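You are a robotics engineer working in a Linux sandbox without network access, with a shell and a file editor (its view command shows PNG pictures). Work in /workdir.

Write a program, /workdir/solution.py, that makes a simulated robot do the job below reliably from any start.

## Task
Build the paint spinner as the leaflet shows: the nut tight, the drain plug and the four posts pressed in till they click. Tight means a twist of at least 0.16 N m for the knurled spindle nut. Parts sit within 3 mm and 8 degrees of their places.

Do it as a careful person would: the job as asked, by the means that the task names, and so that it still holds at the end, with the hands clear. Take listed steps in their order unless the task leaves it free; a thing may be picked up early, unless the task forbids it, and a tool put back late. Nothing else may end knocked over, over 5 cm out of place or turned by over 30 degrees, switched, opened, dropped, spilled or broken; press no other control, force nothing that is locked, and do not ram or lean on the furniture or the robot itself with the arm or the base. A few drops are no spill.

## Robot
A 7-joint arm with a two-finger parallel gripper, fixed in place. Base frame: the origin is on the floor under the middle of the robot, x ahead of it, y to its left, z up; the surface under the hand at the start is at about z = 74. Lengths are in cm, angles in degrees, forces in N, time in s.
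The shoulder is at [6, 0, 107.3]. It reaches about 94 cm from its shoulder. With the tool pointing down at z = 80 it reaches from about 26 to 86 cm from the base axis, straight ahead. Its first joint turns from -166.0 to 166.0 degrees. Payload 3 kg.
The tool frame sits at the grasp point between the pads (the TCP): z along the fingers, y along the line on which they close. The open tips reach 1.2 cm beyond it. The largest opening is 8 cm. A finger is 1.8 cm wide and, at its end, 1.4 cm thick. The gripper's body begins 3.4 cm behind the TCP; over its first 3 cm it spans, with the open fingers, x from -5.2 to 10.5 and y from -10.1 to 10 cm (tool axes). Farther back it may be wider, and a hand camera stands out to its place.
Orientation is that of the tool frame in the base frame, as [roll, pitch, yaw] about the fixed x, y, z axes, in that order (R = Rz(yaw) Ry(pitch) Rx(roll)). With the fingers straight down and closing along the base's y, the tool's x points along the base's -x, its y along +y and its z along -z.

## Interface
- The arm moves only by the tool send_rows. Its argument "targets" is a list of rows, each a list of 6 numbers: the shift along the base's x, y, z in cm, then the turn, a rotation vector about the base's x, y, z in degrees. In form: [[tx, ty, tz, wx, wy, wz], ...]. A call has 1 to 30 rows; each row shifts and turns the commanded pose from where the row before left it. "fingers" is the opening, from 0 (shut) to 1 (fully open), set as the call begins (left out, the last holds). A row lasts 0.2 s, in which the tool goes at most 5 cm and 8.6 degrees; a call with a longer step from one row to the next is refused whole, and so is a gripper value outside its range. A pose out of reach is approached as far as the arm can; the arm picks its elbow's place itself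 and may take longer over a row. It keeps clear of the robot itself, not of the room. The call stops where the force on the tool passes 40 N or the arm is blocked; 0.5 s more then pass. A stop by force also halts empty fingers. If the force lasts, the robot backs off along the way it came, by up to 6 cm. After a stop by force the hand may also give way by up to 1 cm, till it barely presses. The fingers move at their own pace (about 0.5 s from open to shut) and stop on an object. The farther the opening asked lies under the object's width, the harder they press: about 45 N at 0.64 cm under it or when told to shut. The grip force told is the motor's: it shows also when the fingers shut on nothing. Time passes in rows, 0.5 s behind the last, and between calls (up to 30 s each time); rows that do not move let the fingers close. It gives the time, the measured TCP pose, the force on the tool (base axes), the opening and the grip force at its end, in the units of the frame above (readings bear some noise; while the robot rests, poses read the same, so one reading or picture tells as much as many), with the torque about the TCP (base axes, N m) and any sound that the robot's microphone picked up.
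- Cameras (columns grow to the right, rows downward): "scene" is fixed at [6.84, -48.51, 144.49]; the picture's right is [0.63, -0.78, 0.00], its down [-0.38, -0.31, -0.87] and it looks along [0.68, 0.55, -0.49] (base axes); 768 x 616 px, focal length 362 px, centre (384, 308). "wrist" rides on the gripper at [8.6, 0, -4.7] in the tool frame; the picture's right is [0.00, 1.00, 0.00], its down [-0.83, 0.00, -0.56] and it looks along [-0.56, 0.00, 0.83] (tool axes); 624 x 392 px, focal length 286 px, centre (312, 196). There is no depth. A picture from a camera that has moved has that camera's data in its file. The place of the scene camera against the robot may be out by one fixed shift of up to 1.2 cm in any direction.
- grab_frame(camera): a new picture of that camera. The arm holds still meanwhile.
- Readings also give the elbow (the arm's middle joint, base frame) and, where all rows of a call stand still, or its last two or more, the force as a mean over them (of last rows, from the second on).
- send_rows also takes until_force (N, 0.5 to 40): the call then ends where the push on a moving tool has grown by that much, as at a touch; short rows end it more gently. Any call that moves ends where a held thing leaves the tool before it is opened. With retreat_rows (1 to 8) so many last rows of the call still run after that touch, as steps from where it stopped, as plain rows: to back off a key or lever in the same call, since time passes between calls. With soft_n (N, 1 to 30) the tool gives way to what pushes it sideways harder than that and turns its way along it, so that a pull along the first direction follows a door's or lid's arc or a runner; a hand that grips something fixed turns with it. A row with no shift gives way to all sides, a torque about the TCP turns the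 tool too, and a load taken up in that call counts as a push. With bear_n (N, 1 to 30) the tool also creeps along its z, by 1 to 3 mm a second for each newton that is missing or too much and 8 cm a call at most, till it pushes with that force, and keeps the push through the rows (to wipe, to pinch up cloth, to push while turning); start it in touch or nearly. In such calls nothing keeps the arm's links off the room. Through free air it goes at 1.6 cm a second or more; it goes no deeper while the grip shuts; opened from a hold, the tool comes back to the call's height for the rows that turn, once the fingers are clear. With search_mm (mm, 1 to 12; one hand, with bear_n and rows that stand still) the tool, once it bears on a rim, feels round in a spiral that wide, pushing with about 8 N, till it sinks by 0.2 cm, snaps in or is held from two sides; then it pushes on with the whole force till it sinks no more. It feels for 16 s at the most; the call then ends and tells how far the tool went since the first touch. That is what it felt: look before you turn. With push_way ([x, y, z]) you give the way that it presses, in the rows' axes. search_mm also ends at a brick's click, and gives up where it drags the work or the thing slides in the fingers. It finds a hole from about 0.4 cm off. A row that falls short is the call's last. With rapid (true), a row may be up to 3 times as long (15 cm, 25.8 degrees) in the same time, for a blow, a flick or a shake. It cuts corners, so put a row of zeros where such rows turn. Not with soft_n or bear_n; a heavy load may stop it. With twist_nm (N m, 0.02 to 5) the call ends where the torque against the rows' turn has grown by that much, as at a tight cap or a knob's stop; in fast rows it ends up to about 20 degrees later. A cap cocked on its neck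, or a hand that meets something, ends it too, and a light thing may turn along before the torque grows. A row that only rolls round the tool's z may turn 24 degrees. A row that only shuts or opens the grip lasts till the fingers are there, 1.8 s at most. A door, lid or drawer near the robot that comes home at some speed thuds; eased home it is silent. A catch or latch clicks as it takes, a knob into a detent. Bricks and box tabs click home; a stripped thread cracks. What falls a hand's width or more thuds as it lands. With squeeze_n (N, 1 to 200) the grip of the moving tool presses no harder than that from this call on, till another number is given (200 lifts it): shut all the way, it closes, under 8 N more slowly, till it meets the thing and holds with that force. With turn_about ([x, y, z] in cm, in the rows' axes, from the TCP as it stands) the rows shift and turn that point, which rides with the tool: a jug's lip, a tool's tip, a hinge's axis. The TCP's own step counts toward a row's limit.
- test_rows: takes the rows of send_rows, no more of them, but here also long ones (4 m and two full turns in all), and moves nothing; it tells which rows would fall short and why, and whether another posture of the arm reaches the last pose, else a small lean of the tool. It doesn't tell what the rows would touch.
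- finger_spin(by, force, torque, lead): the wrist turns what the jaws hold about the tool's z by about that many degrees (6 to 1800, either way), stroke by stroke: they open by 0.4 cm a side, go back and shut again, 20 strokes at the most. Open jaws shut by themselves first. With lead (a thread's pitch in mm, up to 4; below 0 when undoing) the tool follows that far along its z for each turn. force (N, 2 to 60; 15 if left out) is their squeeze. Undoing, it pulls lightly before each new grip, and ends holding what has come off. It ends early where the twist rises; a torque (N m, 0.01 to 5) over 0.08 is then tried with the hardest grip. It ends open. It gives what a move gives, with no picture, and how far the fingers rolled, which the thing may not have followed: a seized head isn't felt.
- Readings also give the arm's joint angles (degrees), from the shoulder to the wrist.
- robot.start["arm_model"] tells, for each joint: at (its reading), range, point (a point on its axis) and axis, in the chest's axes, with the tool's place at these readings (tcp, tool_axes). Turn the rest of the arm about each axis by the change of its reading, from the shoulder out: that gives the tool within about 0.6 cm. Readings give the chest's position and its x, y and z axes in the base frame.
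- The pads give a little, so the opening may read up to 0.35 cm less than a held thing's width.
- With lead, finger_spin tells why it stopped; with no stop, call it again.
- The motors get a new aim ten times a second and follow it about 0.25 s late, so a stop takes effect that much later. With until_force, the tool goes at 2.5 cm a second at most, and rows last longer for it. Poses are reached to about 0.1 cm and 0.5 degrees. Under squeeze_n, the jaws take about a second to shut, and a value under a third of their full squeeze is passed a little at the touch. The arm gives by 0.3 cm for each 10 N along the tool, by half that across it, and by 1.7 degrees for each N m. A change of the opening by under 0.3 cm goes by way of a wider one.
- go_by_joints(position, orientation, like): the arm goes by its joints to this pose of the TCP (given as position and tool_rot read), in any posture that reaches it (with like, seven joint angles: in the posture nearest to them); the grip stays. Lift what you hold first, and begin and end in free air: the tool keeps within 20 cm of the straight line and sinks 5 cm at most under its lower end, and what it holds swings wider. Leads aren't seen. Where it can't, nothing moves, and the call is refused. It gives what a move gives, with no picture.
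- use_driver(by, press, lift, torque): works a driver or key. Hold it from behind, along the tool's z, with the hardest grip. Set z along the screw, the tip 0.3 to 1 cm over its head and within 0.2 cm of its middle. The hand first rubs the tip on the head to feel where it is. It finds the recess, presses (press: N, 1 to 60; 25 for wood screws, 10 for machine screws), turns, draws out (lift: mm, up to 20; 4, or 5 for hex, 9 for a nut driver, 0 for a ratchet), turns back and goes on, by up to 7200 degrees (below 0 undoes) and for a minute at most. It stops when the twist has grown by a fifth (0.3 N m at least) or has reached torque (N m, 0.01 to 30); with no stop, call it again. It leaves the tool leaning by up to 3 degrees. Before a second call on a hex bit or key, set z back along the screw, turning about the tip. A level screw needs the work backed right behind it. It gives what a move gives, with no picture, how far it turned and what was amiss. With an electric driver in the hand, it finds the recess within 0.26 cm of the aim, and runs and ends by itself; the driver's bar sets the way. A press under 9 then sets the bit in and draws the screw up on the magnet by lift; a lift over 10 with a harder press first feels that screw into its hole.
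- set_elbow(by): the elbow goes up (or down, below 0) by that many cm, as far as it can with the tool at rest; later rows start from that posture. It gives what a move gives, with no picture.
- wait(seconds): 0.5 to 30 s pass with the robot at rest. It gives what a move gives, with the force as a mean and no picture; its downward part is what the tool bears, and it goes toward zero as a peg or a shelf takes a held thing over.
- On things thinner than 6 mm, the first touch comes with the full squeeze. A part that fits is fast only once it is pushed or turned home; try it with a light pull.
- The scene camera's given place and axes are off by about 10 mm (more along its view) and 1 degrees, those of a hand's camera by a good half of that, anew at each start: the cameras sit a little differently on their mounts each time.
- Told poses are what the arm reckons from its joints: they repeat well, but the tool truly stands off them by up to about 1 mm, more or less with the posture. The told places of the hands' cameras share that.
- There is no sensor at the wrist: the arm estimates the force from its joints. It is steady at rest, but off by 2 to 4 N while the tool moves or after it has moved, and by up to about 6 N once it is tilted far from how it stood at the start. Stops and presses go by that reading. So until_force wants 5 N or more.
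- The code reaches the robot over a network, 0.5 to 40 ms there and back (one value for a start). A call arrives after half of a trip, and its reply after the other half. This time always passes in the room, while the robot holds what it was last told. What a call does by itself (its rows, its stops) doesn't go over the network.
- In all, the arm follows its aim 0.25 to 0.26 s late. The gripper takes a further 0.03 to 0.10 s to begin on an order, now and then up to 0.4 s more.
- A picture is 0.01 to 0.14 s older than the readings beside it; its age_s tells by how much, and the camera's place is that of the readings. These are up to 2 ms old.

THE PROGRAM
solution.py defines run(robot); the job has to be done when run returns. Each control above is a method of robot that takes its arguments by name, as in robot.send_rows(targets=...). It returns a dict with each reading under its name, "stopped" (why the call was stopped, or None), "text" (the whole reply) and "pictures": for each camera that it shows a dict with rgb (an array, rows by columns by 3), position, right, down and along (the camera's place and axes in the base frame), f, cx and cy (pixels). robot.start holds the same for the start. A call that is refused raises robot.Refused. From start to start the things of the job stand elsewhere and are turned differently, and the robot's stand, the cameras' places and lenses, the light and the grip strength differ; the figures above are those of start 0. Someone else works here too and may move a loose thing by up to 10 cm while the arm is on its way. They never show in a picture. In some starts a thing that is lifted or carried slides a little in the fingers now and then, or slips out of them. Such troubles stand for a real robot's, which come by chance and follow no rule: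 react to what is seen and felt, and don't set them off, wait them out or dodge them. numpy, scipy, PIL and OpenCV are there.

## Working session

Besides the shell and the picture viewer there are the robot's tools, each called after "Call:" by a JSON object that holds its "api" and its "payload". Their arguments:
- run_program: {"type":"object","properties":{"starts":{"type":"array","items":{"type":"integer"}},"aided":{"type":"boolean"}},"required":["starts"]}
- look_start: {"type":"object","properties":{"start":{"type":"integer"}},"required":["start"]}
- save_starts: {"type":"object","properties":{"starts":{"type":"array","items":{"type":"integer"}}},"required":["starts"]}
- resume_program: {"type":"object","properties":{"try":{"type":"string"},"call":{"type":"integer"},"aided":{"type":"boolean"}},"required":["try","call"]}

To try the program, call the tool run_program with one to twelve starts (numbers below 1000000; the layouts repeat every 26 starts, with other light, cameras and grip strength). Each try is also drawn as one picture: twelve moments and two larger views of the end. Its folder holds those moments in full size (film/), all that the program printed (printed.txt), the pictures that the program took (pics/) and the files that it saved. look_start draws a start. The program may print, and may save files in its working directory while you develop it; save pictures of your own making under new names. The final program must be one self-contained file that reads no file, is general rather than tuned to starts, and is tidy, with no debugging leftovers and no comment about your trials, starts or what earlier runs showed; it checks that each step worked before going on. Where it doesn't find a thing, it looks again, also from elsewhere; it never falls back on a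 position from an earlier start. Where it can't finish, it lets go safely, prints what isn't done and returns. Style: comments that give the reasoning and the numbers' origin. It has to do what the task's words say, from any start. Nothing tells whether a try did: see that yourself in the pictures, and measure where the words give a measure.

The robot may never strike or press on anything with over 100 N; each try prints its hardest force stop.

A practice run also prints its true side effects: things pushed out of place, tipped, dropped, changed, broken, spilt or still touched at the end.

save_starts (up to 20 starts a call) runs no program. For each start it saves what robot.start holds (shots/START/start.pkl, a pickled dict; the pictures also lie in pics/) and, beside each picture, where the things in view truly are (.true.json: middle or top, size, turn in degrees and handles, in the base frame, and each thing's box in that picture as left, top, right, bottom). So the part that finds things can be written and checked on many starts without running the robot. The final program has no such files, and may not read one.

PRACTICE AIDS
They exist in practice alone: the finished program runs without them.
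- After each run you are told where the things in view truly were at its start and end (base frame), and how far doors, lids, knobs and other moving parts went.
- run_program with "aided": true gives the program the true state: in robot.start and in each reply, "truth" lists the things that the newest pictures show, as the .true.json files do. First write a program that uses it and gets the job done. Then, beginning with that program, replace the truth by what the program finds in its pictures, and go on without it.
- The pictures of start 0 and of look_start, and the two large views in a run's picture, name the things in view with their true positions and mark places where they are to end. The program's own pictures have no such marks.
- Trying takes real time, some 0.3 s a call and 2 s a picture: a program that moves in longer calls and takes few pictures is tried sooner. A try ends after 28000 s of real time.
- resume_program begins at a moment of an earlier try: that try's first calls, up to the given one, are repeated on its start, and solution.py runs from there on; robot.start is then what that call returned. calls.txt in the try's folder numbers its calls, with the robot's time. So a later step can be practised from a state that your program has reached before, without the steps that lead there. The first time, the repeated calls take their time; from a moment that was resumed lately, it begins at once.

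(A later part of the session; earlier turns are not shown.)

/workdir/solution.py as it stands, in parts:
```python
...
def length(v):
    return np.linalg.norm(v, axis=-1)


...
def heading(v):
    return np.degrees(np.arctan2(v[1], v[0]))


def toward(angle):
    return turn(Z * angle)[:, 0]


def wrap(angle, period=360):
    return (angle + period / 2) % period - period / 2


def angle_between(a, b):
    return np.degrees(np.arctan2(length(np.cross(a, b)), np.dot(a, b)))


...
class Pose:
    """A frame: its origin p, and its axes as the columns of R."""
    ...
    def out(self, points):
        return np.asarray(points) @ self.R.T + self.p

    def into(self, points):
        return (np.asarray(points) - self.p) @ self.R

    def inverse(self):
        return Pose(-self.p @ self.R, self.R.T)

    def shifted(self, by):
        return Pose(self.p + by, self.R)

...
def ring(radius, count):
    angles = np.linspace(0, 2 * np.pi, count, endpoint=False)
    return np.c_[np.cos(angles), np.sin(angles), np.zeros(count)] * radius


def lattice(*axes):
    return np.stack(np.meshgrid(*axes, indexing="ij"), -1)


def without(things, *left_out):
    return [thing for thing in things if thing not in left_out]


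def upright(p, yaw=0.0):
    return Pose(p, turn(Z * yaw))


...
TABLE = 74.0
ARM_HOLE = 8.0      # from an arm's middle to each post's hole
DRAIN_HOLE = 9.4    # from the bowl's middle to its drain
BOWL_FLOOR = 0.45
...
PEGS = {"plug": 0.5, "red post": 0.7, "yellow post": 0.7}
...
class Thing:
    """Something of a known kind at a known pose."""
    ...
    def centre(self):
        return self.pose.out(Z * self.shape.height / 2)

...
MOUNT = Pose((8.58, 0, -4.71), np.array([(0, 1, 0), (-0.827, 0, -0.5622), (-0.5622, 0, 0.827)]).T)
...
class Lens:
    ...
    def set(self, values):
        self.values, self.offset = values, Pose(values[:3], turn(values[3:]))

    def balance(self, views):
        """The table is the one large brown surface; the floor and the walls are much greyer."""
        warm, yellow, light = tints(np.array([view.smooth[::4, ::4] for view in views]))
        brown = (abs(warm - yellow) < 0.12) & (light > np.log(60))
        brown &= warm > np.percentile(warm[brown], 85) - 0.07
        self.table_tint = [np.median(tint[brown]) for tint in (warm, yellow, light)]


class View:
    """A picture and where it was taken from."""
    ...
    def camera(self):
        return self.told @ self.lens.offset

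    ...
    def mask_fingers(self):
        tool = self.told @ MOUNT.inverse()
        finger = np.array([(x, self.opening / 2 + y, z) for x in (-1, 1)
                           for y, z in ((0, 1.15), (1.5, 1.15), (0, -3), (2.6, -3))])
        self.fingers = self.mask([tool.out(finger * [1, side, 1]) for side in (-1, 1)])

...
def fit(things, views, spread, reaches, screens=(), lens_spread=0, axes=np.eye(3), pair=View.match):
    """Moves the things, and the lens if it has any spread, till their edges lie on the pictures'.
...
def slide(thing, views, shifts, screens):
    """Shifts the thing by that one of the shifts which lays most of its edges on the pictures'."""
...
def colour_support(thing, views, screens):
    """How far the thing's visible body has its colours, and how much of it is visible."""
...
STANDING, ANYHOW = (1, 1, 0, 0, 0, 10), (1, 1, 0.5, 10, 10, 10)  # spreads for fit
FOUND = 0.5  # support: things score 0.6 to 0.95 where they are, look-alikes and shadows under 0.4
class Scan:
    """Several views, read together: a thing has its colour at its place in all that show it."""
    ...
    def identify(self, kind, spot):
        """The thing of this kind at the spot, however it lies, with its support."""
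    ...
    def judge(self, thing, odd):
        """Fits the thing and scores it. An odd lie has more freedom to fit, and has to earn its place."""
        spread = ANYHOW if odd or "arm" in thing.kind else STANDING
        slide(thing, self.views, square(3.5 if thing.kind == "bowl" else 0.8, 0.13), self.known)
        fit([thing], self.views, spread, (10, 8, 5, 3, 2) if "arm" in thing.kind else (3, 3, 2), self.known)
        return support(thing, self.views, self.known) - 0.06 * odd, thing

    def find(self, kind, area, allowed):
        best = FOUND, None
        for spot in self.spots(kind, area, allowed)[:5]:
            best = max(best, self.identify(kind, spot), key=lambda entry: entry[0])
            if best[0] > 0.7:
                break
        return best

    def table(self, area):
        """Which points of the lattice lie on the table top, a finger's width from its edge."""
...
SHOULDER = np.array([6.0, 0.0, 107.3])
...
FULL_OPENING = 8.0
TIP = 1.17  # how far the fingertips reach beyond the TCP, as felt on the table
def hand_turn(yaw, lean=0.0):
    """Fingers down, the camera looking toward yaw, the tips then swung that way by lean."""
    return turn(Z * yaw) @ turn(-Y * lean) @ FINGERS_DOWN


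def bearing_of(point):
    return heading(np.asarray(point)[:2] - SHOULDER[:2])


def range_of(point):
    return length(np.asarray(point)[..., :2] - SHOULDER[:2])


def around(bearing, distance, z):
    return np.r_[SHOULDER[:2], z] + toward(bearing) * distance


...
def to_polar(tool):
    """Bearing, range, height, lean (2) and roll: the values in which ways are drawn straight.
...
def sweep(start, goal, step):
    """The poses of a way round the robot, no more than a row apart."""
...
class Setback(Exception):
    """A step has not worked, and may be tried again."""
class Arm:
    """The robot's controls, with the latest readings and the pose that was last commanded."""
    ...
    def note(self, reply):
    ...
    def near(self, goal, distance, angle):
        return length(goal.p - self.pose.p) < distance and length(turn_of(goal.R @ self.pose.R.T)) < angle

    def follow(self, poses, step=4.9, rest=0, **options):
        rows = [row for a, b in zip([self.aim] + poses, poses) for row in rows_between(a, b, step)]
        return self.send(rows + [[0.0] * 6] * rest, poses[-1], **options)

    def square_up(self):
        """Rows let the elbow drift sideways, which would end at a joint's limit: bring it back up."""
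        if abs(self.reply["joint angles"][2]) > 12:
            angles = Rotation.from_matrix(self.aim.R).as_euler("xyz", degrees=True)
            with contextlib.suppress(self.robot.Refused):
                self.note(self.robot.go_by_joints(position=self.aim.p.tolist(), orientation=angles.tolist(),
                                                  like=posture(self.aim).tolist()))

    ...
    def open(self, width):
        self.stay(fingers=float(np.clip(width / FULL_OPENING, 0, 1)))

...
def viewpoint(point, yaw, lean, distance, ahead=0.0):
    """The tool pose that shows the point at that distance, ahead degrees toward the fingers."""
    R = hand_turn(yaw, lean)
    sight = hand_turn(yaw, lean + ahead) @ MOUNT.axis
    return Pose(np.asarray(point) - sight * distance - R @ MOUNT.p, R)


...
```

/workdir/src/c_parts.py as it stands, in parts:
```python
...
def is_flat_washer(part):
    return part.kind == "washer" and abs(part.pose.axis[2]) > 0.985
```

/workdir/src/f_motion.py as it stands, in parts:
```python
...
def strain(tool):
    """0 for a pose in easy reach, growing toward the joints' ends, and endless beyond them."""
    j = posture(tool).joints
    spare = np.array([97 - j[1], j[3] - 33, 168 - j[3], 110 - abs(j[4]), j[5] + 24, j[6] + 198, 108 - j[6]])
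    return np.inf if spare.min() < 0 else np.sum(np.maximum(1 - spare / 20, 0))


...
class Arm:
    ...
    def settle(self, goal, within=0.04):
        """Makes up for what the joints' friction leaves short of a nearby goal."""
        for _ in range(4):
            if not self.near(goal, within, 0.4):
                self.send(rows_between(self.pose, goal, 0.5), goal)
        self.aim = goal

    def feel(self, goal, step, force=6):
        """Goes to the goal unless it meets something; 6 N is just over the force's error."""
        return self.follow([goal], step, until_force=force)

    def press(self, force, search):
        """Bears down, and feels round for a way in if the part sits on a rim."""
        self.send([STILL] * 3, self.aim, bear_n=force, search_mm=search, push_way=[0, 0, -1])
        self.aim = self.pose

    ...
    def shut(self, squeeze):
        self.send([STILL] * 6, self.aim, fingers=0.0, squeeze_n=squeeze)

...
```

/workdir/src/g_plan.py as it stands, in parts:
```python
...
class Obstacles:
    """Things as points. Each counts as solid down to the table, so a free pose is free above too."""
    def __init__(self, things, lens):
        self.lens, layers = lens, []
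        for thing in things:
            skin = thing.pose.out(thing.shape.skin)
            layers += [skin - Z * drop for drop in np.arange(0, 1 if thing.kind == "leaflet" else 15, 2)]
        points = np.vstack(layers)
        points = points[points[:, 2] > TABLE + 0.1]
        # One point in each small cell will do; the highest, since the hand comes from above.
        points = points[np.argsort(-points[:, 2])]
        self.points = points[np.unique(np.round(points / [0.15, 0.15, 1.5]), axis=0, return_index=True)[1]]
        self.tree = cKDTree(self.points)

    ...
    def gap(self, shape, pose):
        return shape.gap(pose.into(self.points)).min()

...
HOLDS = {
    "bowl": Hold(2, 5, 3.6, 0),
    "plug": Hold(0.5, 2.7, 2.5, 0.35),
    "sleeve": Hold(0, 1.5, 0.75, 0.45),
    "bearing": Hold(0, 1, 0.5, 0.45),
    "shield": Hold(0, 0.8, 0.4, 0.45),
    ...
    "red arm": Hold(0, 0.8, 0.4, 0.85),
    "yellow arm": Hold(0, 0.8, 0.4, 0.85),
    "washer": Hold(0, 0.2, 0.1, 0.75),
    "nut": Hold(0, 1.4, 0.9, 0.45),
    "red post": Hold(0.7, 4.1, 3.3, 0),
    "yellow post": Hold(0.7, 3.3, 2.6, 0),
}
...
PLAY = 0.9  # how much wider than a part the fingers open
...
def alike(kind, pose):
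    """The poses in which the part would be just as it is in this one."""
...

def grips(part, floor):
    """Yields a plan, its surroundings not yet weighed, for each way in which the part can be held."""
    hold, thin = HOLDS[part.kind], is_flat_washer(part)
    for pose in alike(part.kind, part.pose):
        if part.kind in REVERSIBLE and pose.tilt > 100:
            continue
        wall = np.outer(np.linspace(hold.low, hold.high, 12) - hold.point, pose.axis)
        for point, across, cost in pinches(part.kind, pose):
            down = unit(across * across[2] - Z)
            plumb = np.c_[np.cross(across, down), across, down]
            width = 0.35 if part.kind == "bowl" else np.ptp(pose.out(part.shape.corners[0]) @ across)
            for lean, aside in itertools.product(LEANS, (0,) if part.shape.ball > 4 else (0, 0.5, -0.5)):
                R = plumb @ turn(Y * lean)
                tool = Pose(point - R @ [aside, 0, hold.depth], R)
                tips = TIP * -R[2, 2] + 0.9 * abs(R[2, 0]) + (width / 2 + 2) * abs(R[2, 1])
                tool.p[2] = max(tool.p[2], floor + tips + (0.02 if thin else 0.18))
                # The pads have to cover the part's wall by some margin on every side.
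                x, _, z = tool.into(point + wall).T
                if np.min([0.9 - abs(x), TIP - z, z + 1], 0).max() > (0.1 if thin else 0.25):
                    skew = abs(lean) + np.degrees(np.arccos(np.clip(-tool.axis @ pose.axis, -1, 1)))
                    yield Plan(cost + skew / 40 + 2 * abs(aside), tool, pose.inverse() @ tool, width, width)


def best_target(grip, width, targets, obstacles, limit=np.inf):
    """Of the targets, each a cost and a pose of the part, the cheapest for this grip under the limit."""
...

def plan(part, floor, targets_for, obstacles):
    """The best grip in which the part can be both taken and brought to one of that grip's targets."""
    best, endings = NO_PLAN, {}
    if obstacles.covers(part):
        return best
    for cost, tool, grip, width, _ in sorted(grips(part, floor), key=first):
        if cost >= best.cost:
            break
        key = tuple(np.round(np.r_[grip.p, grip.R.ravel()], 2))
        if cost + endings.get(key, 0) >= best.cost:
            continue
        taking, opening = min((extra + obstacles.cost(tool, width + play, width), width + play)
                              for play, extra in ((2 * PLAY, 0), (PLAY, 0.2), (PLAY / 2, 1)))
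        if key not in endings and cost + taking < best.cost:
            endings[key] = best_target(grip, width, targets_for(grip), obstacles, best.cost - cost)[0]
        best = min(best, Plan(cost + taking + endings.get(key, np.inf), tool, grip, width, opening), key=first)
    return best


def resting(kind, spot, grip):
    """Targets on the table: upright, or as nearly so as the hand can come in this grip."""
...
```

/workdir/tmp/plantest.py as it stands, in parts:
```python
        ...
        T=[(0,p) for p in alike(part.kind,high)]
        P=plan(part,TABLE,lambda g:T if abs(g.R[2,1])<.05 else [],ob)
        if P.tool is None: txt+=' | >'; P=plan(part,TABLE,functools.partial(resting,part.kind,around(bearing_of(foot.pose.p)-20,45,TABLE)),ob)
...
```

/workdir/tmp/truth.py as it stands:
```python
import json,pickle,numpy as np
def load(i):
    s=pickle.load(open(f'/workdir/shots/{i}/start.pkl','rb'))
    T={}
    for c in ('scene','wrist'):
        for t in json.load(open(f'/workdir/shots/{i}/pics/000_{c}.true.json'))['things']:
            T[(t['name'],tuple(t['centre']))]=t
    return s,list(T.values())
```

```bash
cd /workdir && grep -n -m3 -B14 -A4 " -61.0 88.2" runs/011_start17/out.txt | cut -c1-200 | head -40; tail -22 runs/011_start17/solution.py | cut -c1-220; cat runs/010_start17/out.txt | cut -c1-330 | tail -22
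```

```text
2-  tw 79.8 -0.02 -0.9 -145.0 88.3 -31.0 -110.0  None
3-open 375.6 [68.95, 7.99, 89.04] [-179.8, 0.2, 79.8] F [-1.7, -3.1, -1.3] T [0.21, -0.06, 0.03] w 3.97 0.1 
4-   TRUE nut [69.0, 8.0, 88.3] -145.0 0 [87.6, 89.0]
5-close 384.1 [68.94, 8.03, 89.03] [-179.8, 0.2, -70.1] F [2.3, 0.4, 0.7] T [0.0, 0.08, -0.08] w 2.67 27.1 
6-  tw 79.6 -0.08 -0.6 4.0 88.2 -31.0 -110.0  None
7-open 390.7 [68.91, 8.05, 89.01] [-179.8, 0.3, 80.1] F [-0.8, -0.7, 0.2] T [-0.07, 0.1, -0.02] w 3.97 0.1 
8-   TRUE nut [69.0, 8.0, 88.2] 4.0 0 [87.5, 88.9]
9-close 399.1 [68.89, 8.11, 89.01] [-180.0, 0.5, -69.8] F [-0.3, -0.3, 0.5] T [-0.1, 0.32, -0.12] w 2.67 26.9 
10-  tw -79.9 -0.07 0.2 -6.0 88.2 -31.0 -110.0  None
11-  tw -90.0 -0.04 -2.0 -16.0 88.2 -31.0 -110.0  None
12-  tw -100.1 -0.13 -1.8 -26.0 88.2 -31.0 -110.0  None
13-  tw -110.0 0.02 -1.8 -36.0 88.2 -31.0 -110.0  None
14-  tw -119.8 0.04 -0.5 -45.0 88.2 -31.0 -110.0  None
15-  tw -129.6 0.06 -0.2 -54.0 88.2 -31.0 -110.0  None
16:  tw -139.7 0.16 -1.7 -61.0 88.2 -31.0 -110.0  None
17:  tw -150.1 0.09 -1.1 -61.0 88.2 -31.0 -110.0  None
18:  tw -160.2 0.08 -0.9 -61.0 88.2 -31.0 -110.0  None
19-  tw -169.7 0.34 -1.4 -61.0 88.2 -31.0 -110.0  None
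20-  tw 179.9 0.07 -1.4 -61.0 88.2 -31.0 -110.0  None
21-  tw 169.8 -0.09 -2.0 -61.0 88.2 -31.0 -110.0  None
22-  tw 160.3 0.3 -1.2 -61.0 88.2 -31.0 -110.0  None
    def up(s,z): return s.go([s.p[0],s.p[1],z])
    def exact(s,p,R=None,**k):
        s.go(p,R,**k); return s.go(p,R)
Z0=[[0]*6]
_print=print
def print(*a):
    with open('out.txt','a') as f: _print(*a,file=f)
def brief(tag,o):
    std=('text','truth','pictures','chest position','chest axes','elbow','joint angles',"joints allow a turn about the tool's z of",'arm_model','clock','position','tool_rot','force','torque','grip_width','finger_force','
    print(tag,o['clock'],o['position'],o['tool_rot'],'F',o['force'],'T',o['torque'],'w',o['grip_width'],o['finger_force'],' '.join(f'{k[:30]}={str(v)[:70]}' for k,v in o.items() if k not in std and v is not None and not 
def run(robot):
    a=Job(robot); a.snap('s'); n='nut'
    F=np.array([68.93,8.03,0]); z=a.p[2]
    for k in range(4):
        a.go([*F[:2],z],ori(0));a.exact([*F[:2],z],ori(110)); 
        brief('close',a.send(Z0*3,fingers=0,squeeze_n=200))
        for j in range(1 if k<2 else 22):
            o=a.send([[0,0,-.004,0,0,-10]]*(21 if k<2 else 1)+Z0*3); 
            print('  tw',o['tool_rot'][2],o['torque'][2],o['force'][2],a.get(n)['yaw'],a.get(n)['centre'][2],a.get('red spinner')['yaw'],a.get('bowl')['yaw'],(o['stopped'] or '')[17:60],o.get('heard'))
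        z=a.p[2]
        brief('open',a.send(Z0*3,fingers=.5)); a.say(n)
    _print('done')
touch 379.8 [62.06, 12.12, 89.27] [-179.8, 0.1, 149.2] F [3.1, 0.0, -1.8] T [-0.13, 0.31, -0.03] w 1.41 25.0 
   TRUE red canvas [62.1, 12.1, 87.9] 59.0 0 [85.9, 90.0]
   TRUE red canvas [78.1, -2.7, 76.0] -78.0 0 [74.0, 78.1]
search 388.4 [61.89, 12.38, 88.24] [-179.8, 1.3, 149.4] F [0.0, -1.0, 3.1] T [0.1, 0.05, 0.01] w 1.41 25.1 stopped=stopped in row 3: it sank and bears again, or is held from two sides;  the tool went since the first =[-0.21, 0.25, -0.07] heard=snap
   TRUE red canvas [62.0, 12.3, 86.9] 58.0 7 [84.8, 89.0]
   TRUE red canvas [78.1, -2.7, 76.0] -78.0 0 [74.0, 78.1]
   TRUE red spinner [69.0, 8.1, 86.2] -31.0 7 [84.6, 87.7]
open 389.5 [61.95, 12.32, 88.06] [-179.8, 1.2, 149.4] F [-0.6, -1.3, -0.4] T [-0.08, -0.02, -0.02] w 3.22 0.0 
close yellow canvas 400.3 [56.17, -10.74, 76.57] [179.7, 0.0, 180.0] F [0.2, -0.3, -2.0] T [0.02, 0.1, -0.08] w 1.41 25.0 
   TRUE yellow canvas [56.2, -10.8, 78.6] 163.0 0 [76.9, 80.2]
   TRUE yellow canvas [94.1, -11.4, 75.6] -30.0 0 [74.0, 77.3]
   TRUE yellow canvas [64.7, 1.1, 89.3] -138.0 1 [87.6, 90.9]
   TRUE yellow canvas [94.1, -11.4, 75.6] -30.0 0 [74.0, 77.3]
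[64.7596954   1.14266159 89.53      ]
touch 408.1 [64.73, 1.15, 89.29] [179.9, 0.1, -120.9] F [1.5, -1.2, -1.8] T [0.13, 0.25, 0.13] w 1.41 25.4 
   TRUE yellow canvas [64.8, 1.1, 88.4] -138.0 0 [86.7, 90.0]
   TRUE yellow canvas [94.1, -11.4, 75.6] -30.0 0 [74.0, 77.3]
search 419.2 [64.6, 0.85, 88.03] [-179.5, 1.1, -120.4] F [2.0, 0.1, 3.1] T [-0.11, 0.39, -0.14] w 1.41 25.2 stopped=stopped in row 3: it sank and bears again, or is held from two sides;  the tool went since the first =[-0.2, -0.27, -0.09] heard=snap
   TRUE yellow canvas [64.7, 1.0, 87.1] -139.0 8 [85.3, 88.9]
   TRUE yellow canvas [94.1, -11.4, 75.6] -30.0 0 [74.0, 77.3]
   TRUE yellow spinner [68.9, 7.9, 86.9] 59.0 8 [85.1, 88.7]
open 421.1 [64.59, 0.87, 88.08] [-179.6, 0.9, -120.5] F [2.3, 0.4, -0.8] T [-0.17, 0.35, -0.06] w 3.22 0.1 
```

```bash
cd /workdir && cat > src/h_bench.py <<'EOF'
# ---------------------------------------------------------------- the table and what is on it

# Large and bright things are looked for first, since each one found explains pixels away.
PARTS = ("bowl", "red arm", "yellow arm", "shield", "hub", "plug", "sleeve", "nut",
         "red post", "red post", "yellow post", "yellow post", "bearing", "washer")
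AREA = lattice(np.arange(-15, 115, 0.4), np.arange(-105, 105, 0.4), [TABLE])[:, :, 0]
# The sides from which a thing is looked at, as (yaw from its bearing, lean).
TWO_SIDES = ((-45, -10), (45, -10))
THREE_SIDES = ((-60, -10), (0, -10), (60, -10))
ALL_SIDES = ((-90, 10), (-45, -20), (0, 0), (45, 15), (90, -20), (140, -20))
HEADROOM = 5.5  # over the table, on every way: no loose part is as tall, wherever it has been put


class Bench:
    """What is known to be on the table, and the hand's ways above it."""

    def __init__(self, robot):
        self.arm = Arm(robot)
        self.fixtures, self.built, self.loose = [], [], []
        self.missing = [Thing(kind) for kind in PARTS]
        self.foot = self.table = self.back = self.held = self.grip = self.held_width = None

    def others(self, *things):
        return without(self.fixtures + self.built + self.loose, self.held, *things)

    def obstacles(self, *left_out):
        return Obstacles(self.others(*left_out), self.arm.lens)

    def lose(self, part):
        if part in self.loose:
            self.loose.remove(part)
            self.missing.append(part)

    def place(self, part, pose):
        part.pose = pose
        if part in self.missing:
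            self.missing.remove(part)
            self.loose.append(part)

    # ------------------------------------------------------------ moving

    def check_hold(self):
        """Keeps track of the held part, and notices if it has slipped out."""
        if self.held:
            part = self.held
            part.pose = self.arm.pose @ self.grip.inverse()
            if self.arm.opening < self.held_width / 4:
                self.held = None
                self.lose(part)
                raise Setback(f"the {part.kind} slipped out of the fingers")

    def check_move(self, arrived):
        self.check_hold()
        if not arrived:
            raise Setback(f"the hand did not get through ({self.arm.stopped or 'it fell short'})")

    def is_free(self, tool, obstacles):
        if self.held:
            load = Thing(self.held.kind, tool @ self.grip.inverse())
            if load.lowest < TABLE + HEADROOM or obstacles.gap(load.shape, load.pose) < 1.4:
                return False
        return tool.p[2] - TIP > TABLE + HEADROOM and obstacles.room(tool, FULL_OPENING, 0) > 1

    def free_way(self, goal):
        """The lowest way that is free all along: straight up if need be, and over to above the goal."""
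        obstacles = self.obstacles()
        for level in TABLE + np.arange(HEADROOM, 35, 1.5):
            start, end = (pose.shifted(Z * max(level - pose.p[2], 0)) for pose in (self.arm.aim, goal))
            if all(self.is_free(pose, obstacles) for pose in [start] + sweep(start, end, 2)):
                return start, end
        raise Setback("there is no free way for the hand")

    def travel(self, goal):
        """Goes to a pose in free air. Empty fingers open on the way, out of the camera's sight."""
        arm, (start, end) = self.arm, self.free_way(goal)
        step = 4.5 if not self.held else 1.5 if self.held.kind == "bowl" else 3
        if start.p[2] > arm.aim.p[2]:
            self.check_move(arm.follow([start], step / 2))
        way = sweep(start, end, step)
        for k in range(0, len(way), 8):
            self.check_move(arm.follow(way[k:k + 8], **({} if self.held else {"fingers": 1.0})))
            arm.square_up(12)
        if end.p[2] > goal.p[2]:
            self.check_move(arm.follow([goal], step / 2))

    # ------------------------------------------------------------ looking

    def look(self):
        """Takes a picture, and notices any loose part that ought to show in it but doesn't."""
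        view = self.arm.look()
        for part in without(self.loose, self.held):
            share, visible = colour_support(part, [view], self.fixtures + self.built + self.loose)
            if visible > 0.7 and share < 0.2 and length(part.centre - view.camera.p) < 40:
                self.lose(part)
        return view

    def views_of(self, point, distance, sides):
        """Pictures of the point from the given sides, or from as near to each as the hand can go."""
        obstacles, views = self.obstacles(), []
        for yaw, lean in sides if to_polar(self.arm.aim)[5] < 0 else sides[::-1]:
            options = (viewpoint(point, bearing_of(point) + yaw * share, lean + extra, distance + farther)
                       for share in (1, 0.6, 0.3) for farther in (0, 4, 8) for extra in (0, 10, -10, 20, 30))
            pose = next((pose for pose in options if strain(pose) < 1.5 and self.is_free(pose, obstacles)), None)
            if pose:
                self.travel(pose)
                views.append(self.look())
        if not views:
            raise Setback("the camera can't be brought to the place")
        return views

    def views_along(self, bearings, distance, height, lean):
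        """Pictures with the camera on an arc round the robot, taken from the nearer end on."""
        views = []
        for bearing in sorted(bearings, reverse=bool(bearing_of(self.arm.aim.p) > np.mean(bearings))):
            R = hand_turn(bearing, lean)
            self.travel(Pose(around(bearing, distance, TABLE + height) - R @ MOUNT.p, R))
            views.append(self.look())
        return views

    def views_of_table(self, again):
        """Two arcs of overlapping pictures over the table; a little elsewhere each time again."""
        bearings = heading((AREA[self.table & (abs(range_of(AREA) - 75) < 1)] - SHOULDER).T)
        low, high = np.percentile(bearings, (5, 95))
        stops = np.linspace(low, high, int((high - low) / 20) + 2 + again)
        return (self.views_along(stops, 64 - 3 * again, 26, -12)
                + self.views_along((stops[1:] + stops[:-1]) / 2, 45 - 3 * again, 26, -12))

    def find_foot(self, again):
        """Finds the foot from afar, then looks at it from all sides, which calibrates the lens too."""
        lens = self.arm.lens
        lens.set(np.zeros(6))
        wide = self.views_along(np.linspace(-60, 90, 6 + again), 27 + 3 * again, 33, 0)
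        lens.balance(wide)
        coarse = AREA[::3, ::3]
        for spot in Scan(wide, []).spots("foot", coarse, range_of(coarse) < 95)[:1 + again]:
            foot = Thing("foot", Pose(spot))
            close = self.views_of(spot + Z * 9, 22, ALL_SIDES)
            level = (3, 3, 0, 0, 0, 0)
            fit([foot], close, level, (100, 30, 10), lens_spread=0.8, pair=View.match_patch)
            fit([foot], close, level, (6, 4, 2, 2), lens_spread=0.8)
            for view in wide + close:
                view.mask_fingers()
            if support(foot, close, []) > FOUND:
                return foot, wide + close
            lens.set(np.zeros(6))
        raise Setback("the foot is not to be seen")

    def survey(self, again):
        """Maps the table: the foot, the leaflet, the wooden stand and the parts."""
        self.built = []
        self.foot, views = self.find_foot(again)
        self.built, self.table = [self.foot], Scan(views, []).table(AREA)
        views += self.views_of_table(again)
        fit([self.foot], views, STANDING, (5, 3, 2), lens_spread=0.8)
        scan = Scan(views, [self.foot])
        self.table = scan.table(AREA)
        leaflet = scan.leaflet(AREA, self.table)
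        _, along, before = np.moveaxis(leaflet.pose.into(AREA), -1, 0)
        self.table &= ((before > 0.5) | (abs(along) > 22)) & (range_of(AREA) < 105)
        rack = Scan(views, [self.foot, leaflet]).find("rack", AREA, self.table)[1]
        if not rack:
            raise Setback("the wooden stand is not to be seen")
        self.back = leaflet.pose.yaw + wrap(rack.pose.yaw - leaflet.pose.yaw, 180)
        self.fixtures = [leaflet, rack] + [Thing(kind, upright(rack.pose.p, self.back) @ at) for kind, at in STAND]
        self.search(views, AREA, self.table)
        # Many things at many depths tell the lens's place better than the foot alone.
        standing = [self.foot, rack] + [part for part in self.loose if part.pose.tilt < 0.01]
        fit(standing, views, STANDING, (3, 2), self.others(), lens_spread=0.8)
        for part in without(self.loose, *standing):
            fit([part], views, ANYHOW, (3, 2), self.others())

    def search(self, views, area, allowed):
        for part in list(self.missing):
            found = Scan(views, self.others()).find(part.kind, area, allowed)[1]
            if found:
                self.place(part, found.pose)

    def seek(self, part):
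        """Looks for a missing part: round where it last was, then over the whole table, twice."""
        if part.pose.p.any():
            last = np.r_[part.centre[:2], TABLE]
            self.search(self.views_of(last, 30, THREE_SIDES), AREA, self.table & (length(AREA - last) < 22))
        for again in (1, 2):
            if part in self.missing:
                self.search(self.views_of_table(again), AREA, self.table)
        if part in self.missing:
            raise Setback(f"the {part.kind} is not to be seen")

    def inspect(self, part):
        """Measures a loose part from close by."""
        views = self.views_of(part.centre, 16 + part.shape.ball, THREE_SIDES)
        scan = Scan(views, self.others(part))
        spot = np.r_[part.centre[:2], TABLE]
        score, seen = max(scan.judge(copy.copy(part), part.pose.tilt > 0.01), scan.identify(part.kind, spot), key=first)
        if score < FOUND:
            self.lose(part)
            raise Setback(f"the {part.kind} is no longer where it was")
        self.place(part, seen.pose)

    def free_spot(self, part):
        """A place on the table, in easy reach and near the part, with room for it and the fingers."""
        inland = ndimage.distance_transform_edt(self.table)[::3, ::3] * length(AREA[1, 0] - AREA[0, 0])
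        spots, inland = AREA[::3, ::3][inland > 0], inland[inland > 0]
        apart = cKDTree(self.obstacles(part).points[:, :2]).query(spots[:, :2])[0]
        room = np.min([apart, inland - 5, length(spots - self.foot.pose.p) - 18], 0) - part.shape.ball
        remote = np.maximum(abs(range_of(spots) - 60) - 8, 0)
        return spots[np.argmax(np.minimum(room, 6) - 0.2 * remote - 0.02 * length(spots - part.centre))]


EOF
cat > src/i_job.py <<'EOF'
# ---------------------------------------------------------------- handling parts

SQUEEZE = 27  # as hard as the weakest gripper can, so that all behave alike


class Hands(Bench):
    """Picks parts up and puts them down."""

    def confirm(self, part):
        """A last look from just above the part: someone may have moved it or its neighbours."""
        known, view, seen = len(self.loose), self.look(), copy.copy(part)
        fit([seen], [view], STANDING, (5, 3, 2), self.others(part))
        if length(seen.centre - part.centre) > 0.25 or support(seen, [view], self.others(part)) < 0.35:
            self.lose(part)
        if len(self.loose) < known:
            raise Setback(f"the {self.missing[-1].kind} has moved")

    def come_down(self, tool, opening):
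        """Lowers the open fingers to the pose; the last stretch slowly, as the table may be near."""
        arm, above = self.arm, tool.shifted(Z * 0.6)
        arm.open(opening)
        self.check_move(arm.feel(above, 0.5))
        arm.settle(above)
        arm.feel(tool, 0.12)
        self.check_move(arm.near(tool, 0.3, 2.5))

    def pick(self, part, how):
        arm = self.arm
        self.travel(how.tool.shifted(Z * 7))
        self.confirm(part)
        if is_flat_washer(part):
            # It is thinner than the arm is exact: feel for the table, and stay just off it.
            self.come_down(how.tool.shifted(Z * 0.2), how.opening)
            arm.feel(how.tool.shifted(-Z * 0.5), 0.04, 5)
            arm.settle(Pose([*how.tool.p[:2], arm.pose.p[2] + 0.05], how.tool.R), 0.03)
        else:
            self.come_down(how.tool, how.opening)
            arm.settle(how.tool)
        # Softly at first, so that the part lines itself up with the pads.
        arm.shut(6)
        arm.shut(SQUEEZE)
        if not max(how.width - 0.5, 0.1) < arm.opening < how.width + 0.4:
            arm.open(how.opening)
            self.lose(part)
            raise Setback(f"the fingers missed the {part.kind}")
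        self.held, self.grip, self.held_width = part, how.grip, arm.opening
        self.check_move(arm.feel(arm.aim.shifted(Z * 2), 0.3, 15))

    def release(self):
        self.arm.open(self.held_width + PLAY)
        self.held = None

    def set_down(self):
        """Puts the held part on a free spot of the table."""
        arm, part = self.arm, self.held
        targets = resting(part.kind, self.free_spot(part), self.grip)
        target = best_target(self.grip, self.held_width, targets, self.obstacles())[1]
        if not target:
            raise Setback(f"the {part.kind} can't be set down")
        tool = target @ self.grip
        self.travel(tool.shifted(Z * 6))
        if arm.feel(tool.shifted(Z * 0.6), 0.4):
            arm.feel(tool.shifted(-Z * 0.05), 0.08)
        self.check_hold()
        self.release()
        self.inspect(part)

    def shift(self, part, waiting=()):
        """Moves a part to where it is easy to take, and first whatever loose part is in its way."""
        how = plan(part, functools.partial(resting, part.kind, self.free_spot(part)), self.obstacles(part))
        if how.tool:
            self.pick(part, how)
            return self.set_down()
        gaps = [(Obstacles([other], self.arm.lens).gap(part.shape, part.pose), other)
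                for other in without(self.loose, part, *waiting)]
        gap, neighbour = min(gaps, key=first, default=(np.inf, None))
        if gap > 8 or len(waiting) > 1:
            raise Setback(f"the fingers can't get at the {part.kind}")
        self.shift(neighbour, (*waiting, part))

    def fetch(self, part, targets):
        """Takes the part in a grip that will bring it to one of the targets, and returns that one."""
        def targets_for(grip):
            return targets if abs(grip.R[2, 1]) < 0.05 else []

        for _ in range(4):
            how = plan(part, targets_for, self.obstacles(part))
            if how.tool:
                self.pick(part, how)
                return best_target(how.grip, how.width, targets, self.obstacles())[1]
            self.shift(part)
        raise Setback(f"no grip brings the {part.kind} to its place")

    def see_grip(self):
        """Measures how the part sits in the fingers: it can slide along the pads and pivot between them."""
        view, part, tool = self.look(), self.held, self.arm.pose
        self.check_hold()
        seen = copy.copy(part)
        fit([seen], [view], (0.5, 0.1, 0.5, 0, 10, 0), (8, 5, 3, 2), axes=tool.R)
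        return seen


# ---------------------------------------------------------------- building

# The height of each part's underside over the table when it sits on the spindle.
SEATS = {"bowl": 2.0, "sleeve": 6.2, "bearing": 7.7, "shield": 8.7, "hub": 10.0,
         "red arm": 11.6, "yellow arm": 12.4, "washer": 13.2, "nut": 13.5}
THREAD_START = TABLE + 14.3   # where the nut's underside comes to rest before it is turned
PITCH = 1.25                  # mm, from the nut's descent per turn
ORDER = ("bowl", "plug", "sleeve", "bearing", "shield", "hub", "red arm", "yellow arm", "washer", "nut",
         "red post", "red post", "yellow post", "yellow post")
ATTEMPTS = 8


class Builder(Hands):
    """Takes the leaflet's steps, and sees that each has worked."""

    def __init__(self, robot):
        super().__init__(robot)
        self.drain, self.tight = None, False

    def fitted(self, kind):
        return [thing for thing in self.built if thing.kind == kind]

    def seat(self, kind):
        """Where the next part of this kind belongs. As in the leaflet, the yellow arm points back."""
        if kind == "plug":
            return Pose(self.drain.pose.p + Z * (BOWL_FLOOR - PEGS[kind]))
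        if kind in PEGS:
            arm = self.fitted(kind.replace("post", "arm"))[0]
            holes = [arm.pose.out([x, 0, arm.shape.height - PEGS[kind]]) for x in (-ARM_HOLE, ARM_HOLE)]
            free = [hole for hole in holes if all(length(hole - post.pose.p) > ARM_HOLE for post in self.fitted(kind))]
            return Pose(max(free, key=range_of))
        yaw = self.back
        if kind == "red arm":
            yaw += 90 + wrap(self.fitted("hub")[0].pose.yaw - self.back, 90)
        elif kind == "yellow arm":
            yaw = self.fitted("red arm")[0].pose.yaw + 90
        return upright(self.foot.pose.p + Z * SEATS[kind], yaw)

    def lower(self, level):
        """Lowers the held part till the TCP is at that level, feeling for the way in wherever it catches."""
        arm = self.arm
        for _ in range(4):
            if arm.pose.p[2] > level + 0.15:
                arm.feel(arm.aim.shifted(Z * (level - arm.aim.p[2])), 0.2)
                self.check_hold()
            if arm.pose.p[2] <= level + 0.15:
                return
            arm.press(10, 4)
            self.check_hold()
        raise Setback(f"the {self.held.kind} does not go down")

    def put_in(self, part):
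        """Fetches the part, brings it down on its seat and lets it go."""
        arm, kind, seat = self.arm, part.kind, self.seat(part.kind)
        mouth = seat.p[2] + PEGS[kind] if kind in PEGS else TABLE + self.foot.shape.height
        # The spindle's end stops the palm, so a ring can only be started on it and slides the rest.
        started = seat.p[2] if kind in PEGS or kind == "bowl" else mouth - 1
        target = self.fetch(part, [(0, pose) for pose in alike(kind, Pose([*seat.p[:2], started], seat.R))])

        def tool_at(z):
            return Pose([*seat.p[:2], z], target.R) @ self.grip

        self.travel(tool_at(mouth + 2))
        self.see_grip()
        self.check_move(arm.feel(tool_at(mouth + 0.4), 0.4))
        arm.settle(tool_at(mouth + 0.4))
        arm.heard = ""
        if kind in PEGS:
            arm.press(20, 4)
        else:
            obstacles = self.obstacles()
            depths = np.arange(THREAD_START if kind == "nut" else seat.p[2], mouth, 0.1)
            free = (z for z in depths if obstacles.room(tool_at(z), self.held_width + PLAY, self.held_width) > 0.2)
            self.lower(tool_at(next(free, started)).p[2])
        self.see_grip()
        self.release()

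    def sits(self, part):
        """Looks whether the part sits at its seat, and counts it as built if so."""
        seen = Thing(part.kind, self.seat(part.kind))
        seat, screens = seen.pose, self.others(part)
        views = self.views_of(seen.centre, 17 + seen.shape.ball, TWO_SIDES)
        slide(seen, views, np.outer(np.arange(-0.2, 1.2, 0.05), Z), screens)
        fit([seen], views, (0.3, 0.3, 0.3, 0, 0, 10), (5, 3, 2), screens)
        if support(seen, views, screens) < 0.35:
            self.lose(part)
            return False
        self.place(part, seen.pose)
        if length(seen.pose.p - seat.p) > (1 if part.kind == "nut" else 0.28):
            return False
        self.loose.remove(part)
        self.built.append(part)
        return True

    def mount(self, kind, again):
        part = next(part for part in self.loose + self.missing if part.kind == kind)
        if again and self.sits(part):
            return
        if part in self.missing:
            self.seek(part)
        if again or part.pose.tilt > 3:
            self.inspect(part)
        self.put_in(part)
        if not self.sits(part):
            raise Setback(f"the {kind} does not sit at its place")

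    def make_room(self, _):
        """Moves those parts away that the bowl and the arms would cover or put out of reach."""
        for part in list(self.missing):
            if part in self.missing:
                self.seek(part)
        future = self.fixtures + self.built + [
            Thing(kind, upright(self.foot.pose.p + Z * SEATS[kind], self.back + yaw))
            for kind, yaw in (("bowl", 0), ("red arm", 90), ("yellow arm", 0))]
        obstacles = Obstacles(future, self.arm.lens)
        for part in list(self.loose):
            if part.kind != "bowl" and length(part.centre - self.foot.pose.p) < 30:
                if plan(part, functools.partial(resting, part.kind, self.free_spot(part)), obstacles).cost > 3.5:
                    self.shift(part)

    def find_drain(self):
        bowl = self.fitted("bowl")[0]
        views = self.views_of(bowl.centre, 24, ((-70, -25), (0, -25), (70, -25)))
        self.drain = Thing("drain", Pose(bowl.pose.p))
        slide(self.drain, views, np.vstack([ring(DRAIN_HOLE + off, 500) for off in (-0.12, 0, 0.12)]), [])
        fit([self.drain], views, STANDING, (4, 3, 2), self.others())
        if support(self.drain, views, self.others()) < 0.35:
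            raise Setback("the bowl's drain is not to be seen")

    def turn_bowl(self, _):
        """Turns the bowl on its collar till the drain is in front, where the leaflet has it."""
        arm, bowl = self.arm, self.fitted("bowl")[0]
        for _ in range(4):
            self.find_drain()
            amiss = wrap(self.back + 180 - heading(self.drain.pose.p - bowl.pose.p))
            if abs(amiss) < 5:
                return
            strokes = int(abs(amiss) / 120) + 1
            angles = bearing_of(bowl.pose.p) + 180 + np.linspace(-0.5, 0.5, 25) * amiss / strokes
            way = [Pose(bowl.pose.p + toward(a) * BOWL_WALL + Z * HOLDS["bowl"].point, hand_turn(a - 90))
                   for a in angles]
            for _ in range(strokes):
                self.travel(way[0].shifted(Z * 5))
                self.come_down(way[0], 2)
                arm.shut(6)
                arm.shut(SQUEEZE)
                arm.follow(way[1:], until_force=15)
                arm.open(2)
        raise Setback("the bowl does not turn")

    def tighten(self, _):
        arm, nut = self.arm, self.fitted("nut")[0]
        z = nut.pose.p[2] + 1.35
        for k in range(5):
            tool = Pose([*self.foot.pose.p[:2], z], hand_turn(bearing_of(nut.pose.p) + 45))
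            if k == 0:
                self.travel(tool.shifted(Z * 4))
            self.come_down(tool, 4.2)
            arm.settle(tool)
            arm.note(arm.robot.finger_spin(by=720, force=25, torque=0.25, lead=PITCH))
            arm.aim, z = arm.pose, max(arm.pose.p[2], TABLE + SEATS["nut"] + 1.35)
            if "twist" in arm.stopped:
                self.tight = True
                return
        raise Setback("the nut does not get tight")

    def insist(self, step, *arguments):
        """Takes a step, and after a setback frees the hand and takes it again."""
        for again in range(ATTEMPTS):
            try:
                if self.held:
                    self.set_down()
                return step(*arguments, again)
            except Setback as setback:
                print(f"Setback: {setback}.")
        raise Setback("no attempts are left")

    def build(self):
        self.insist(self.survey)
        self.insist(self.make_room)
        for kind in ORDER:
            self.insist(self.mount, kind)
            if kind == "bowl":
                self.insist(self.turn_bowl)
            elif kind == "nut":
                self.insist(self.tighten)


def run(robot):
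    builder = Builder(robot)
    try:
        builder.build()
        print("The paint spinner is built.")
    except Setback:
        print("Not done:", ORDER[len(builder.built) - 1:])
EOF
python - <<'EOF'
s=open('/workdir/src/g_plan.py').read()
s=s.replace("def grips(part, floor):","def grips(part):").replace("hold, thin = HOLDS[part.kind], is_flat_washer(part)","hold, thin, floor = HOLDS[part.kind], is_flat_washer(part), max(part.lowest, TABLE)")
s=s.replace("def plan(part, floor, targets_for","def plan(part, targets_for").replace("grips(part, floor)","grips(part)")
s=s.replace("self.lens, layers = lens, []","self.lens, layers = lens, [np.zeros((0, 3))]").replace("return shape.gap(pose.into(self.points)).min()","return shape.gap(pose.into(self.points)).min(initial=np.inf)")
open('/workdir/src/g_plan.py','w').write(s)
s=open('/workdir/tmp/plantest.py').read().replace("plan(part,TABLE,","plan(part,")
open('/workdir/tmp/plantest.py','w').write(s)
EOF
cat > tmp/debug.py <<'EOF'


# ======== development layer: logs only
import sys, pickle, time, traceback, builtins
np.set_printoptions(precision=2, suppress=True, linewidth=220)
_out = open('out.txt', 'w'); _calls = open('io.txt', 'w'); _rec = []; _S = dict(n=0, depth=0, truth={}, job=None, t0=time.process_time(), clock=0)
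_KIND={'splash bowl':'bowl','spacer sleeve':'sleeve','ball bearing':'bearing','paint shield':'shield','spinner hub':'hub','wide washer':'washer','red spinner arm':'red arm','yellow spinner arm':'yellow arm','drain plug':'plug','red canvas post':'red post','yellow canvas post':'yellow post','knurled spindle nut':'nut','cast spinner foot':'foot','leaflet':'leaflet'}
def _log(*a): builtins.print('%4d'%_S['n']+'  '*_S['depth'], *a, file=_out, flush=True)
def print(*a): _log('!!!', *a)
def _vs(t):
    c=[q for q in _S['truth'].get(t.kind,[])]
    if not c: return f'{t.kind} {t.centre} tilt {t.pose.tilt:.0f}'
    q=min(c,key=lambda q:length(t.centre-q['centre']))
    y=f" yaw {wrap(t.pose.yaw-q['yaw'],90):.0f}" if 'arm' in t.kind or t.kind=='hub' else ''
    return f"{t.kind} true {q['centre']} err {t.centre-q['centre']} tilt {t.pose.tilt:.0f}/{q['tilt']}{y}"
class _Spy:
    def __init__(s, r): s.r=r; s.start=r.start; s.Refused=r.Refused
    def __getattr__(s, name):
        def call(**k):
            try: o=getattr(s.r,name)(**k)
            except s.Refused as e:
                _log('REFUSED',name,str(e)[:150]); raise
            _S['n']+=1; _S['clock']=o.get('clock',_S['clock'])
            if name=='grab_frame':
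                T={}
                for t in o.get('truth',[]): T.setdefault(_KIND.get(t['name']),[]).append(t)
                _S['truth'].update(T); _S['last']=T
                return o
            a={x:(np.round(np.sum(v,0),2).tolist(),len(v)) if x=='targets' else v for x,v in k.items() if x not in('like','position','orientation')}
            builtins.print(_S['n'],name[:6],a,'->',o['clock'],o['position'],o['tool_rot'],'F',o['force'],'T',o['torque'],'w',o['grip_width'],o['finger_force'],'j',np.round(o['joint angles']).astype(int).tolist(),o['stopped'] or '',o.get('heard',''),file=_calls,flush=True)
            if o['stopped'] or o.get('heard') or name=='finger_spin': _log('~',name,o['position'],'F',o['force'],'w',o['grip_width'],(o['stopped'] or '')[:110],o.get('heard',''),o.get('fingers rolled',''))
            return o
        return call
def _wrap(cls,name,after=None):
    f=getattr(cls,name)
    def g(self,*a,**k):
        _log(name,*[x.kind if isinstance(x,Thing) else f'cost {x.cost:.1f} lean {angle_between(x.tool.axis,-Z):.0f}/{angle_between(x.grip.axis,-Z):.0f} play {x.opening-x.width:.1f} at {x.tool.p}' if isinstance(x,Plan) else x for x in a if isinstance(x,(Thing,Plan,str,int))]) if not after or name in('survey',) else 0
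        _S['depth']+=1
        try: r=f(self,*a,**k)
        finally: _S['depth']-=1
        if after: after(self,r,*a)
        return r
    setattr(cls,name,g)
_look=Arm.look
def _look2(self):
    v=_look(self); j=_S['job']; f=sys._getframe(); tags=[]
    while f:
        if f.f_code.co_name not in('g','_look2','look','insist','build','run'): tags.append(f.f_code.co_name)
        f=f.f_back
    P=lambda p:None if p is None else (p.p,p.R)
    L=lambda ts:[(t.kind,*P(t.pose)) for t in ts]
    _rec.append(dict(n=_S['n'],tags=tags[:5],lens=self.lens.values,tint=self.lens.table_tint,opening=self.opening,tool=P(self.pose),truth=_S.get('last'),
        fixtures=L(j.fixtures),built=L(j.built),loose=L(without(j.loose,j.held)),missing=L(j.missing),held=j.held and j.held.kind,grip=P(j.grip),back=j.back))
    return v
Arm.look=_look2
_support=support
def support(thing,views,screens):
    s=_support(thing,views,screens); name=sys._getframe(1).f_code.co_name
    if name not in('judge','<lambda>','<genexpr>','<listcomp>'): _log(name,'support %.2f'%s,_vs(thing))
    return s
for _n in ('pick','set_down','shift'): _wrap(Hands,_n)
for _n in ('mount','turn_bowl','tighten','make_room'): _wrap(Builder,_n)
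_wrap(Bench,'seek')
_wrap(Bench,'inspect',lambda s,r,p:_log('inspected',_vs(p)))
_wrap(Bench,'lose',lambda s,r,p:_log('LOSE',sys._getframe(2).f_code.co_name,_vs(p)))
_wrap(Hands,'see_grip',lambda s,r:_log('grip: held',_vs(s.held),'| seen-held (tool)',(r.centre-s.held.centre)@s.arm.pose.R,'%.1f'%angle_between(r.pose.axis,s.held.pose.axis)) if r else _log('grip',_vs(s.held)))
def _surveyed(s,r,a):
    _log('lens',s.arm.lens.values,'missing',[t.kind for t in s.missing],'cpu %.0f'%(time.process_time()-_S['t0']))
    for t in s.built+s.loose:
        c=_S['truth'].get(t.kind)
        if t.kind=='foot' or t.pose.tilt>2 or c and min(length(t.centre-q['centre']) for q in c)>.16: _log('  ',_vs(t))
_wrap(Bench,'survey',_surveyed)
_init=Bench.__init__
def _init2(self,robot): _S['job']=self; _init(self,robot)
Bench.__init__=_init2
_run=run
def run(robot):
    try: _run(_Spy(robot))
    except Exception: _log('!!! CRASH',traceback.format_exc())
    finally:
        pickle.dump(_rec,open('rec.pkl','wb')); pickle.dump(_S['job'].table,open('table.pkl','wb'))
        _log('END clock',_S['clock'],'cpu %.0f'%(time.process_time()-_S['t0']),'pictures',len(_rec))
EOF
cat src/*.py tmp/debug.py > solution.py; python -c "import ast;ast.parse(open('solution.py').read())"
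```

```text
(no output)
```

Call:
{"api": "run_program", "payload": {"starts": [17], "aided": true}}

```text
start 17: the program ran to its end; ended at 222 s after 175 calls; force stops 0; side effects: none; picture: runs/018_start17/film.png
truly, at the start (base frame, cm): splash bowl middle [53.2, 37.2, 76.5], turned -107.0 degrees; spacer sleeve middle [48.1, -4.2, 74.7], turned 83.0 degrees; ball bearing middle [48.7, -31.5, 74.5], turned 96.0 degrees; paint shield middle [77.0, -31.4, 74.6], turned -150.0 degrees; spinner hub middle [47.8, -24.5, 75.6], turned -121.0 degrees; wide washer middle [68.4, -28.6, 74.1], turned -69.0 degrees; red spinner arm middle [72.4, -14.3, 75.8], turned -5.0 degrees; yellow spinner arm middle [69.5, -20.8, 75.8], turned 0.0 degrees; drain plug middle [54.8, 5.2, 75.3], turned 65.0 degrees; red canvas post middle [57.7, -24.4, 76.0], turned 90.0 degrees; red canvas post middle [78.1, -2.7, 76.0], turned -78.0 degrees; yellow canvas post middle [56.2, -10.8, 75.6], turned 163.0 degrees; yellow canvas post middle [94.1, -11.4, 75.6], turned -30.0 degrees; knurled spindle nut middle [53.6, -0.4, 74.7], turned -60.0 degrees; cast spinner foot middle [69.0, 8.0, 81.4], turned -90.0 degrees
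truly, at the end (base frame, cm): splash bowl middle [69.0, 8.1, 78.5], turned -87.0 degrees; spacer sleeve middle [48.1, -4.2, 74.7], turned 83.0 degrees; ball bearing middle [48.7, -31.5, 74.5], turned 96.0 degrees; paint shield middle [77.0, -31.4, 74.6], turned -150.0 degrees; spinner hub middle [47.8, -24.5, 75.6], turned -121.0 degrees; wide washer middle [68.4, -28.6, 74.1], turned -69.0 degrees; red spinner arm middle [72.4, -14.3, 75.8], turned -5.0 degrees; yellow spinner arm middle [69.5, -20.8, 75.8], turned 0.0 degrees; drain plug middle [54.8, 5.2, 75.3], turned 65.0 degrees; red canvas post middle [57.7, -24.4, 76.0], turned 90.0 degrees; red canvas post middle [78.1, -2.7, 76.0], turned -78.0 degrees; yellow canvas post middle [56.2, -10.8, 75.6], turned 163.0 degrees; yellow canvas post middle [94.1, -11.4, 75.6], turned -30.0 degrees; knurled spindle nut middle [53.6, -0.4, 74.7], turned -60.0 degrees; cast spinner foot middle [69.0, 8.0, 81.4], turned -90.0 degrees; leaflet middle [96.0, 14.7, 87.3], turned -75.0 degrees
```

```bash
cd /workdir; cat runs/018_start17/out.txt | cut -c1-220
```

```text
   0 survey 0
  39   find_foot support 0.92 foot true [69.0, 8.0, 81.4] err [-0.03 -0.04  0.05] tilt 0/0
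  72 lens [ 0.12  0.04 -0.22 -0.09 -0.09  0.25] missing [] cpu 13
  72    foot true [69.0, 8.0, 81.4] err [-0.03 -0.05  0.05] tilt 0/0
  72 make_room 0
  72 mount bowl 0
  72   pick bowl cost 0.0 lean 0/0 play 1.8 at [53.16 48.97 77.6 ]
  75     confirm support 0.96 bowl true [53.2, 37.2, 76.5] err [-0.08 -0.08  0.02] tilt 0/0
  95   grip: held bowl true [68.5, 7.9, 93.3] err [0.4  0.05 0.14] tilt 0/1 | seen-held (tool) [-0.01  0.06  0.11] 1.1
 102   ~ send_rows [64.91, 19.2, 83.51] F [0.4, 0.9, -0.8] w 0.37 stopped in row 21: the force on the tool changed by as much as was asked; the commanded pose now lies on the r  
 103   ~ send_rows [64.85, 19.14, 79.54] F [1.7, -1.9, -4.3] w 0.37 stopped in row 3: it sank and bears again, or is held from two sides; the commanded pose is now the measured o  
 104   grip: held bowl true [69.0, 8.1, 78.5] err [0.33 0.05 0.12] tilt 1/0 | seen-held (tool) [-0.03  0.07  0.11] 1.0
 111   sits support 0.92 bowl true [69.0, 8.1, 78.5] err [-0.04 -0.08 -0.01] tilt 0/0
 111 turn_bowl 0
 119   find_drain support 0.00 drain [59.58  7.62 76.2 ] tilt 0
 119 !!! Setback: the bowl's drain is not to be seen.
 119 turn_bowl 1
 127   find_drain support 0.00 drain [59.57  7.62 76.2 ] tilt 0
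 127 !!! Setback: the bowl's drain is not to be seen.
 127 turn_bowl 2
 135   find_drain support 0.00 drain [59.58  7.63 76.2 ] tilt 0
 135 !!! Setback: the bowl's drain is not to be seen.
 135 turn_bowl 3
 143   find_drain support 0.00 drain [59.57  7.63 76.2 ] tilt 0
 143 !!! Setback: the bowl's drain is not to be seen.
 143 turn_bowl 4
 151   find_drain support 0.00 drain [59.56  7.63 76.2 ] tilt 0
 151 !!! Setback: the bowl's drain is not to be seen.
 151 turn_bowl 5
 159   find_drain support 0.00 drain [59.57  7.63 76.2 ] tilt 0
 159 !!! Setback: the bowl's drain is not to be seen.
 159 turn_bowl 6
 167   find_drain support 0.00 drain [59.57  7.61 76.2 ] tilt 0
 167 !!! Setback: the bowl's drain is not to be seen.
 167 turn_bowl 7
 175   find_drain support 0.00 drain [59.57  7.62 76.2 ] tilt 0
 175 !!! Setback: the bowl's drain is not to be seen.
 175 !!! Not done: ('plug', 'sleeve', 'bearing', 'shield', 'hub', 'red arm', 'yellow arm', 'washer', 'nut', 'red post', 'red post', 'yellow post', 'yellow post')
 175 END clock 222.3 cpu 20 pictures 54
```

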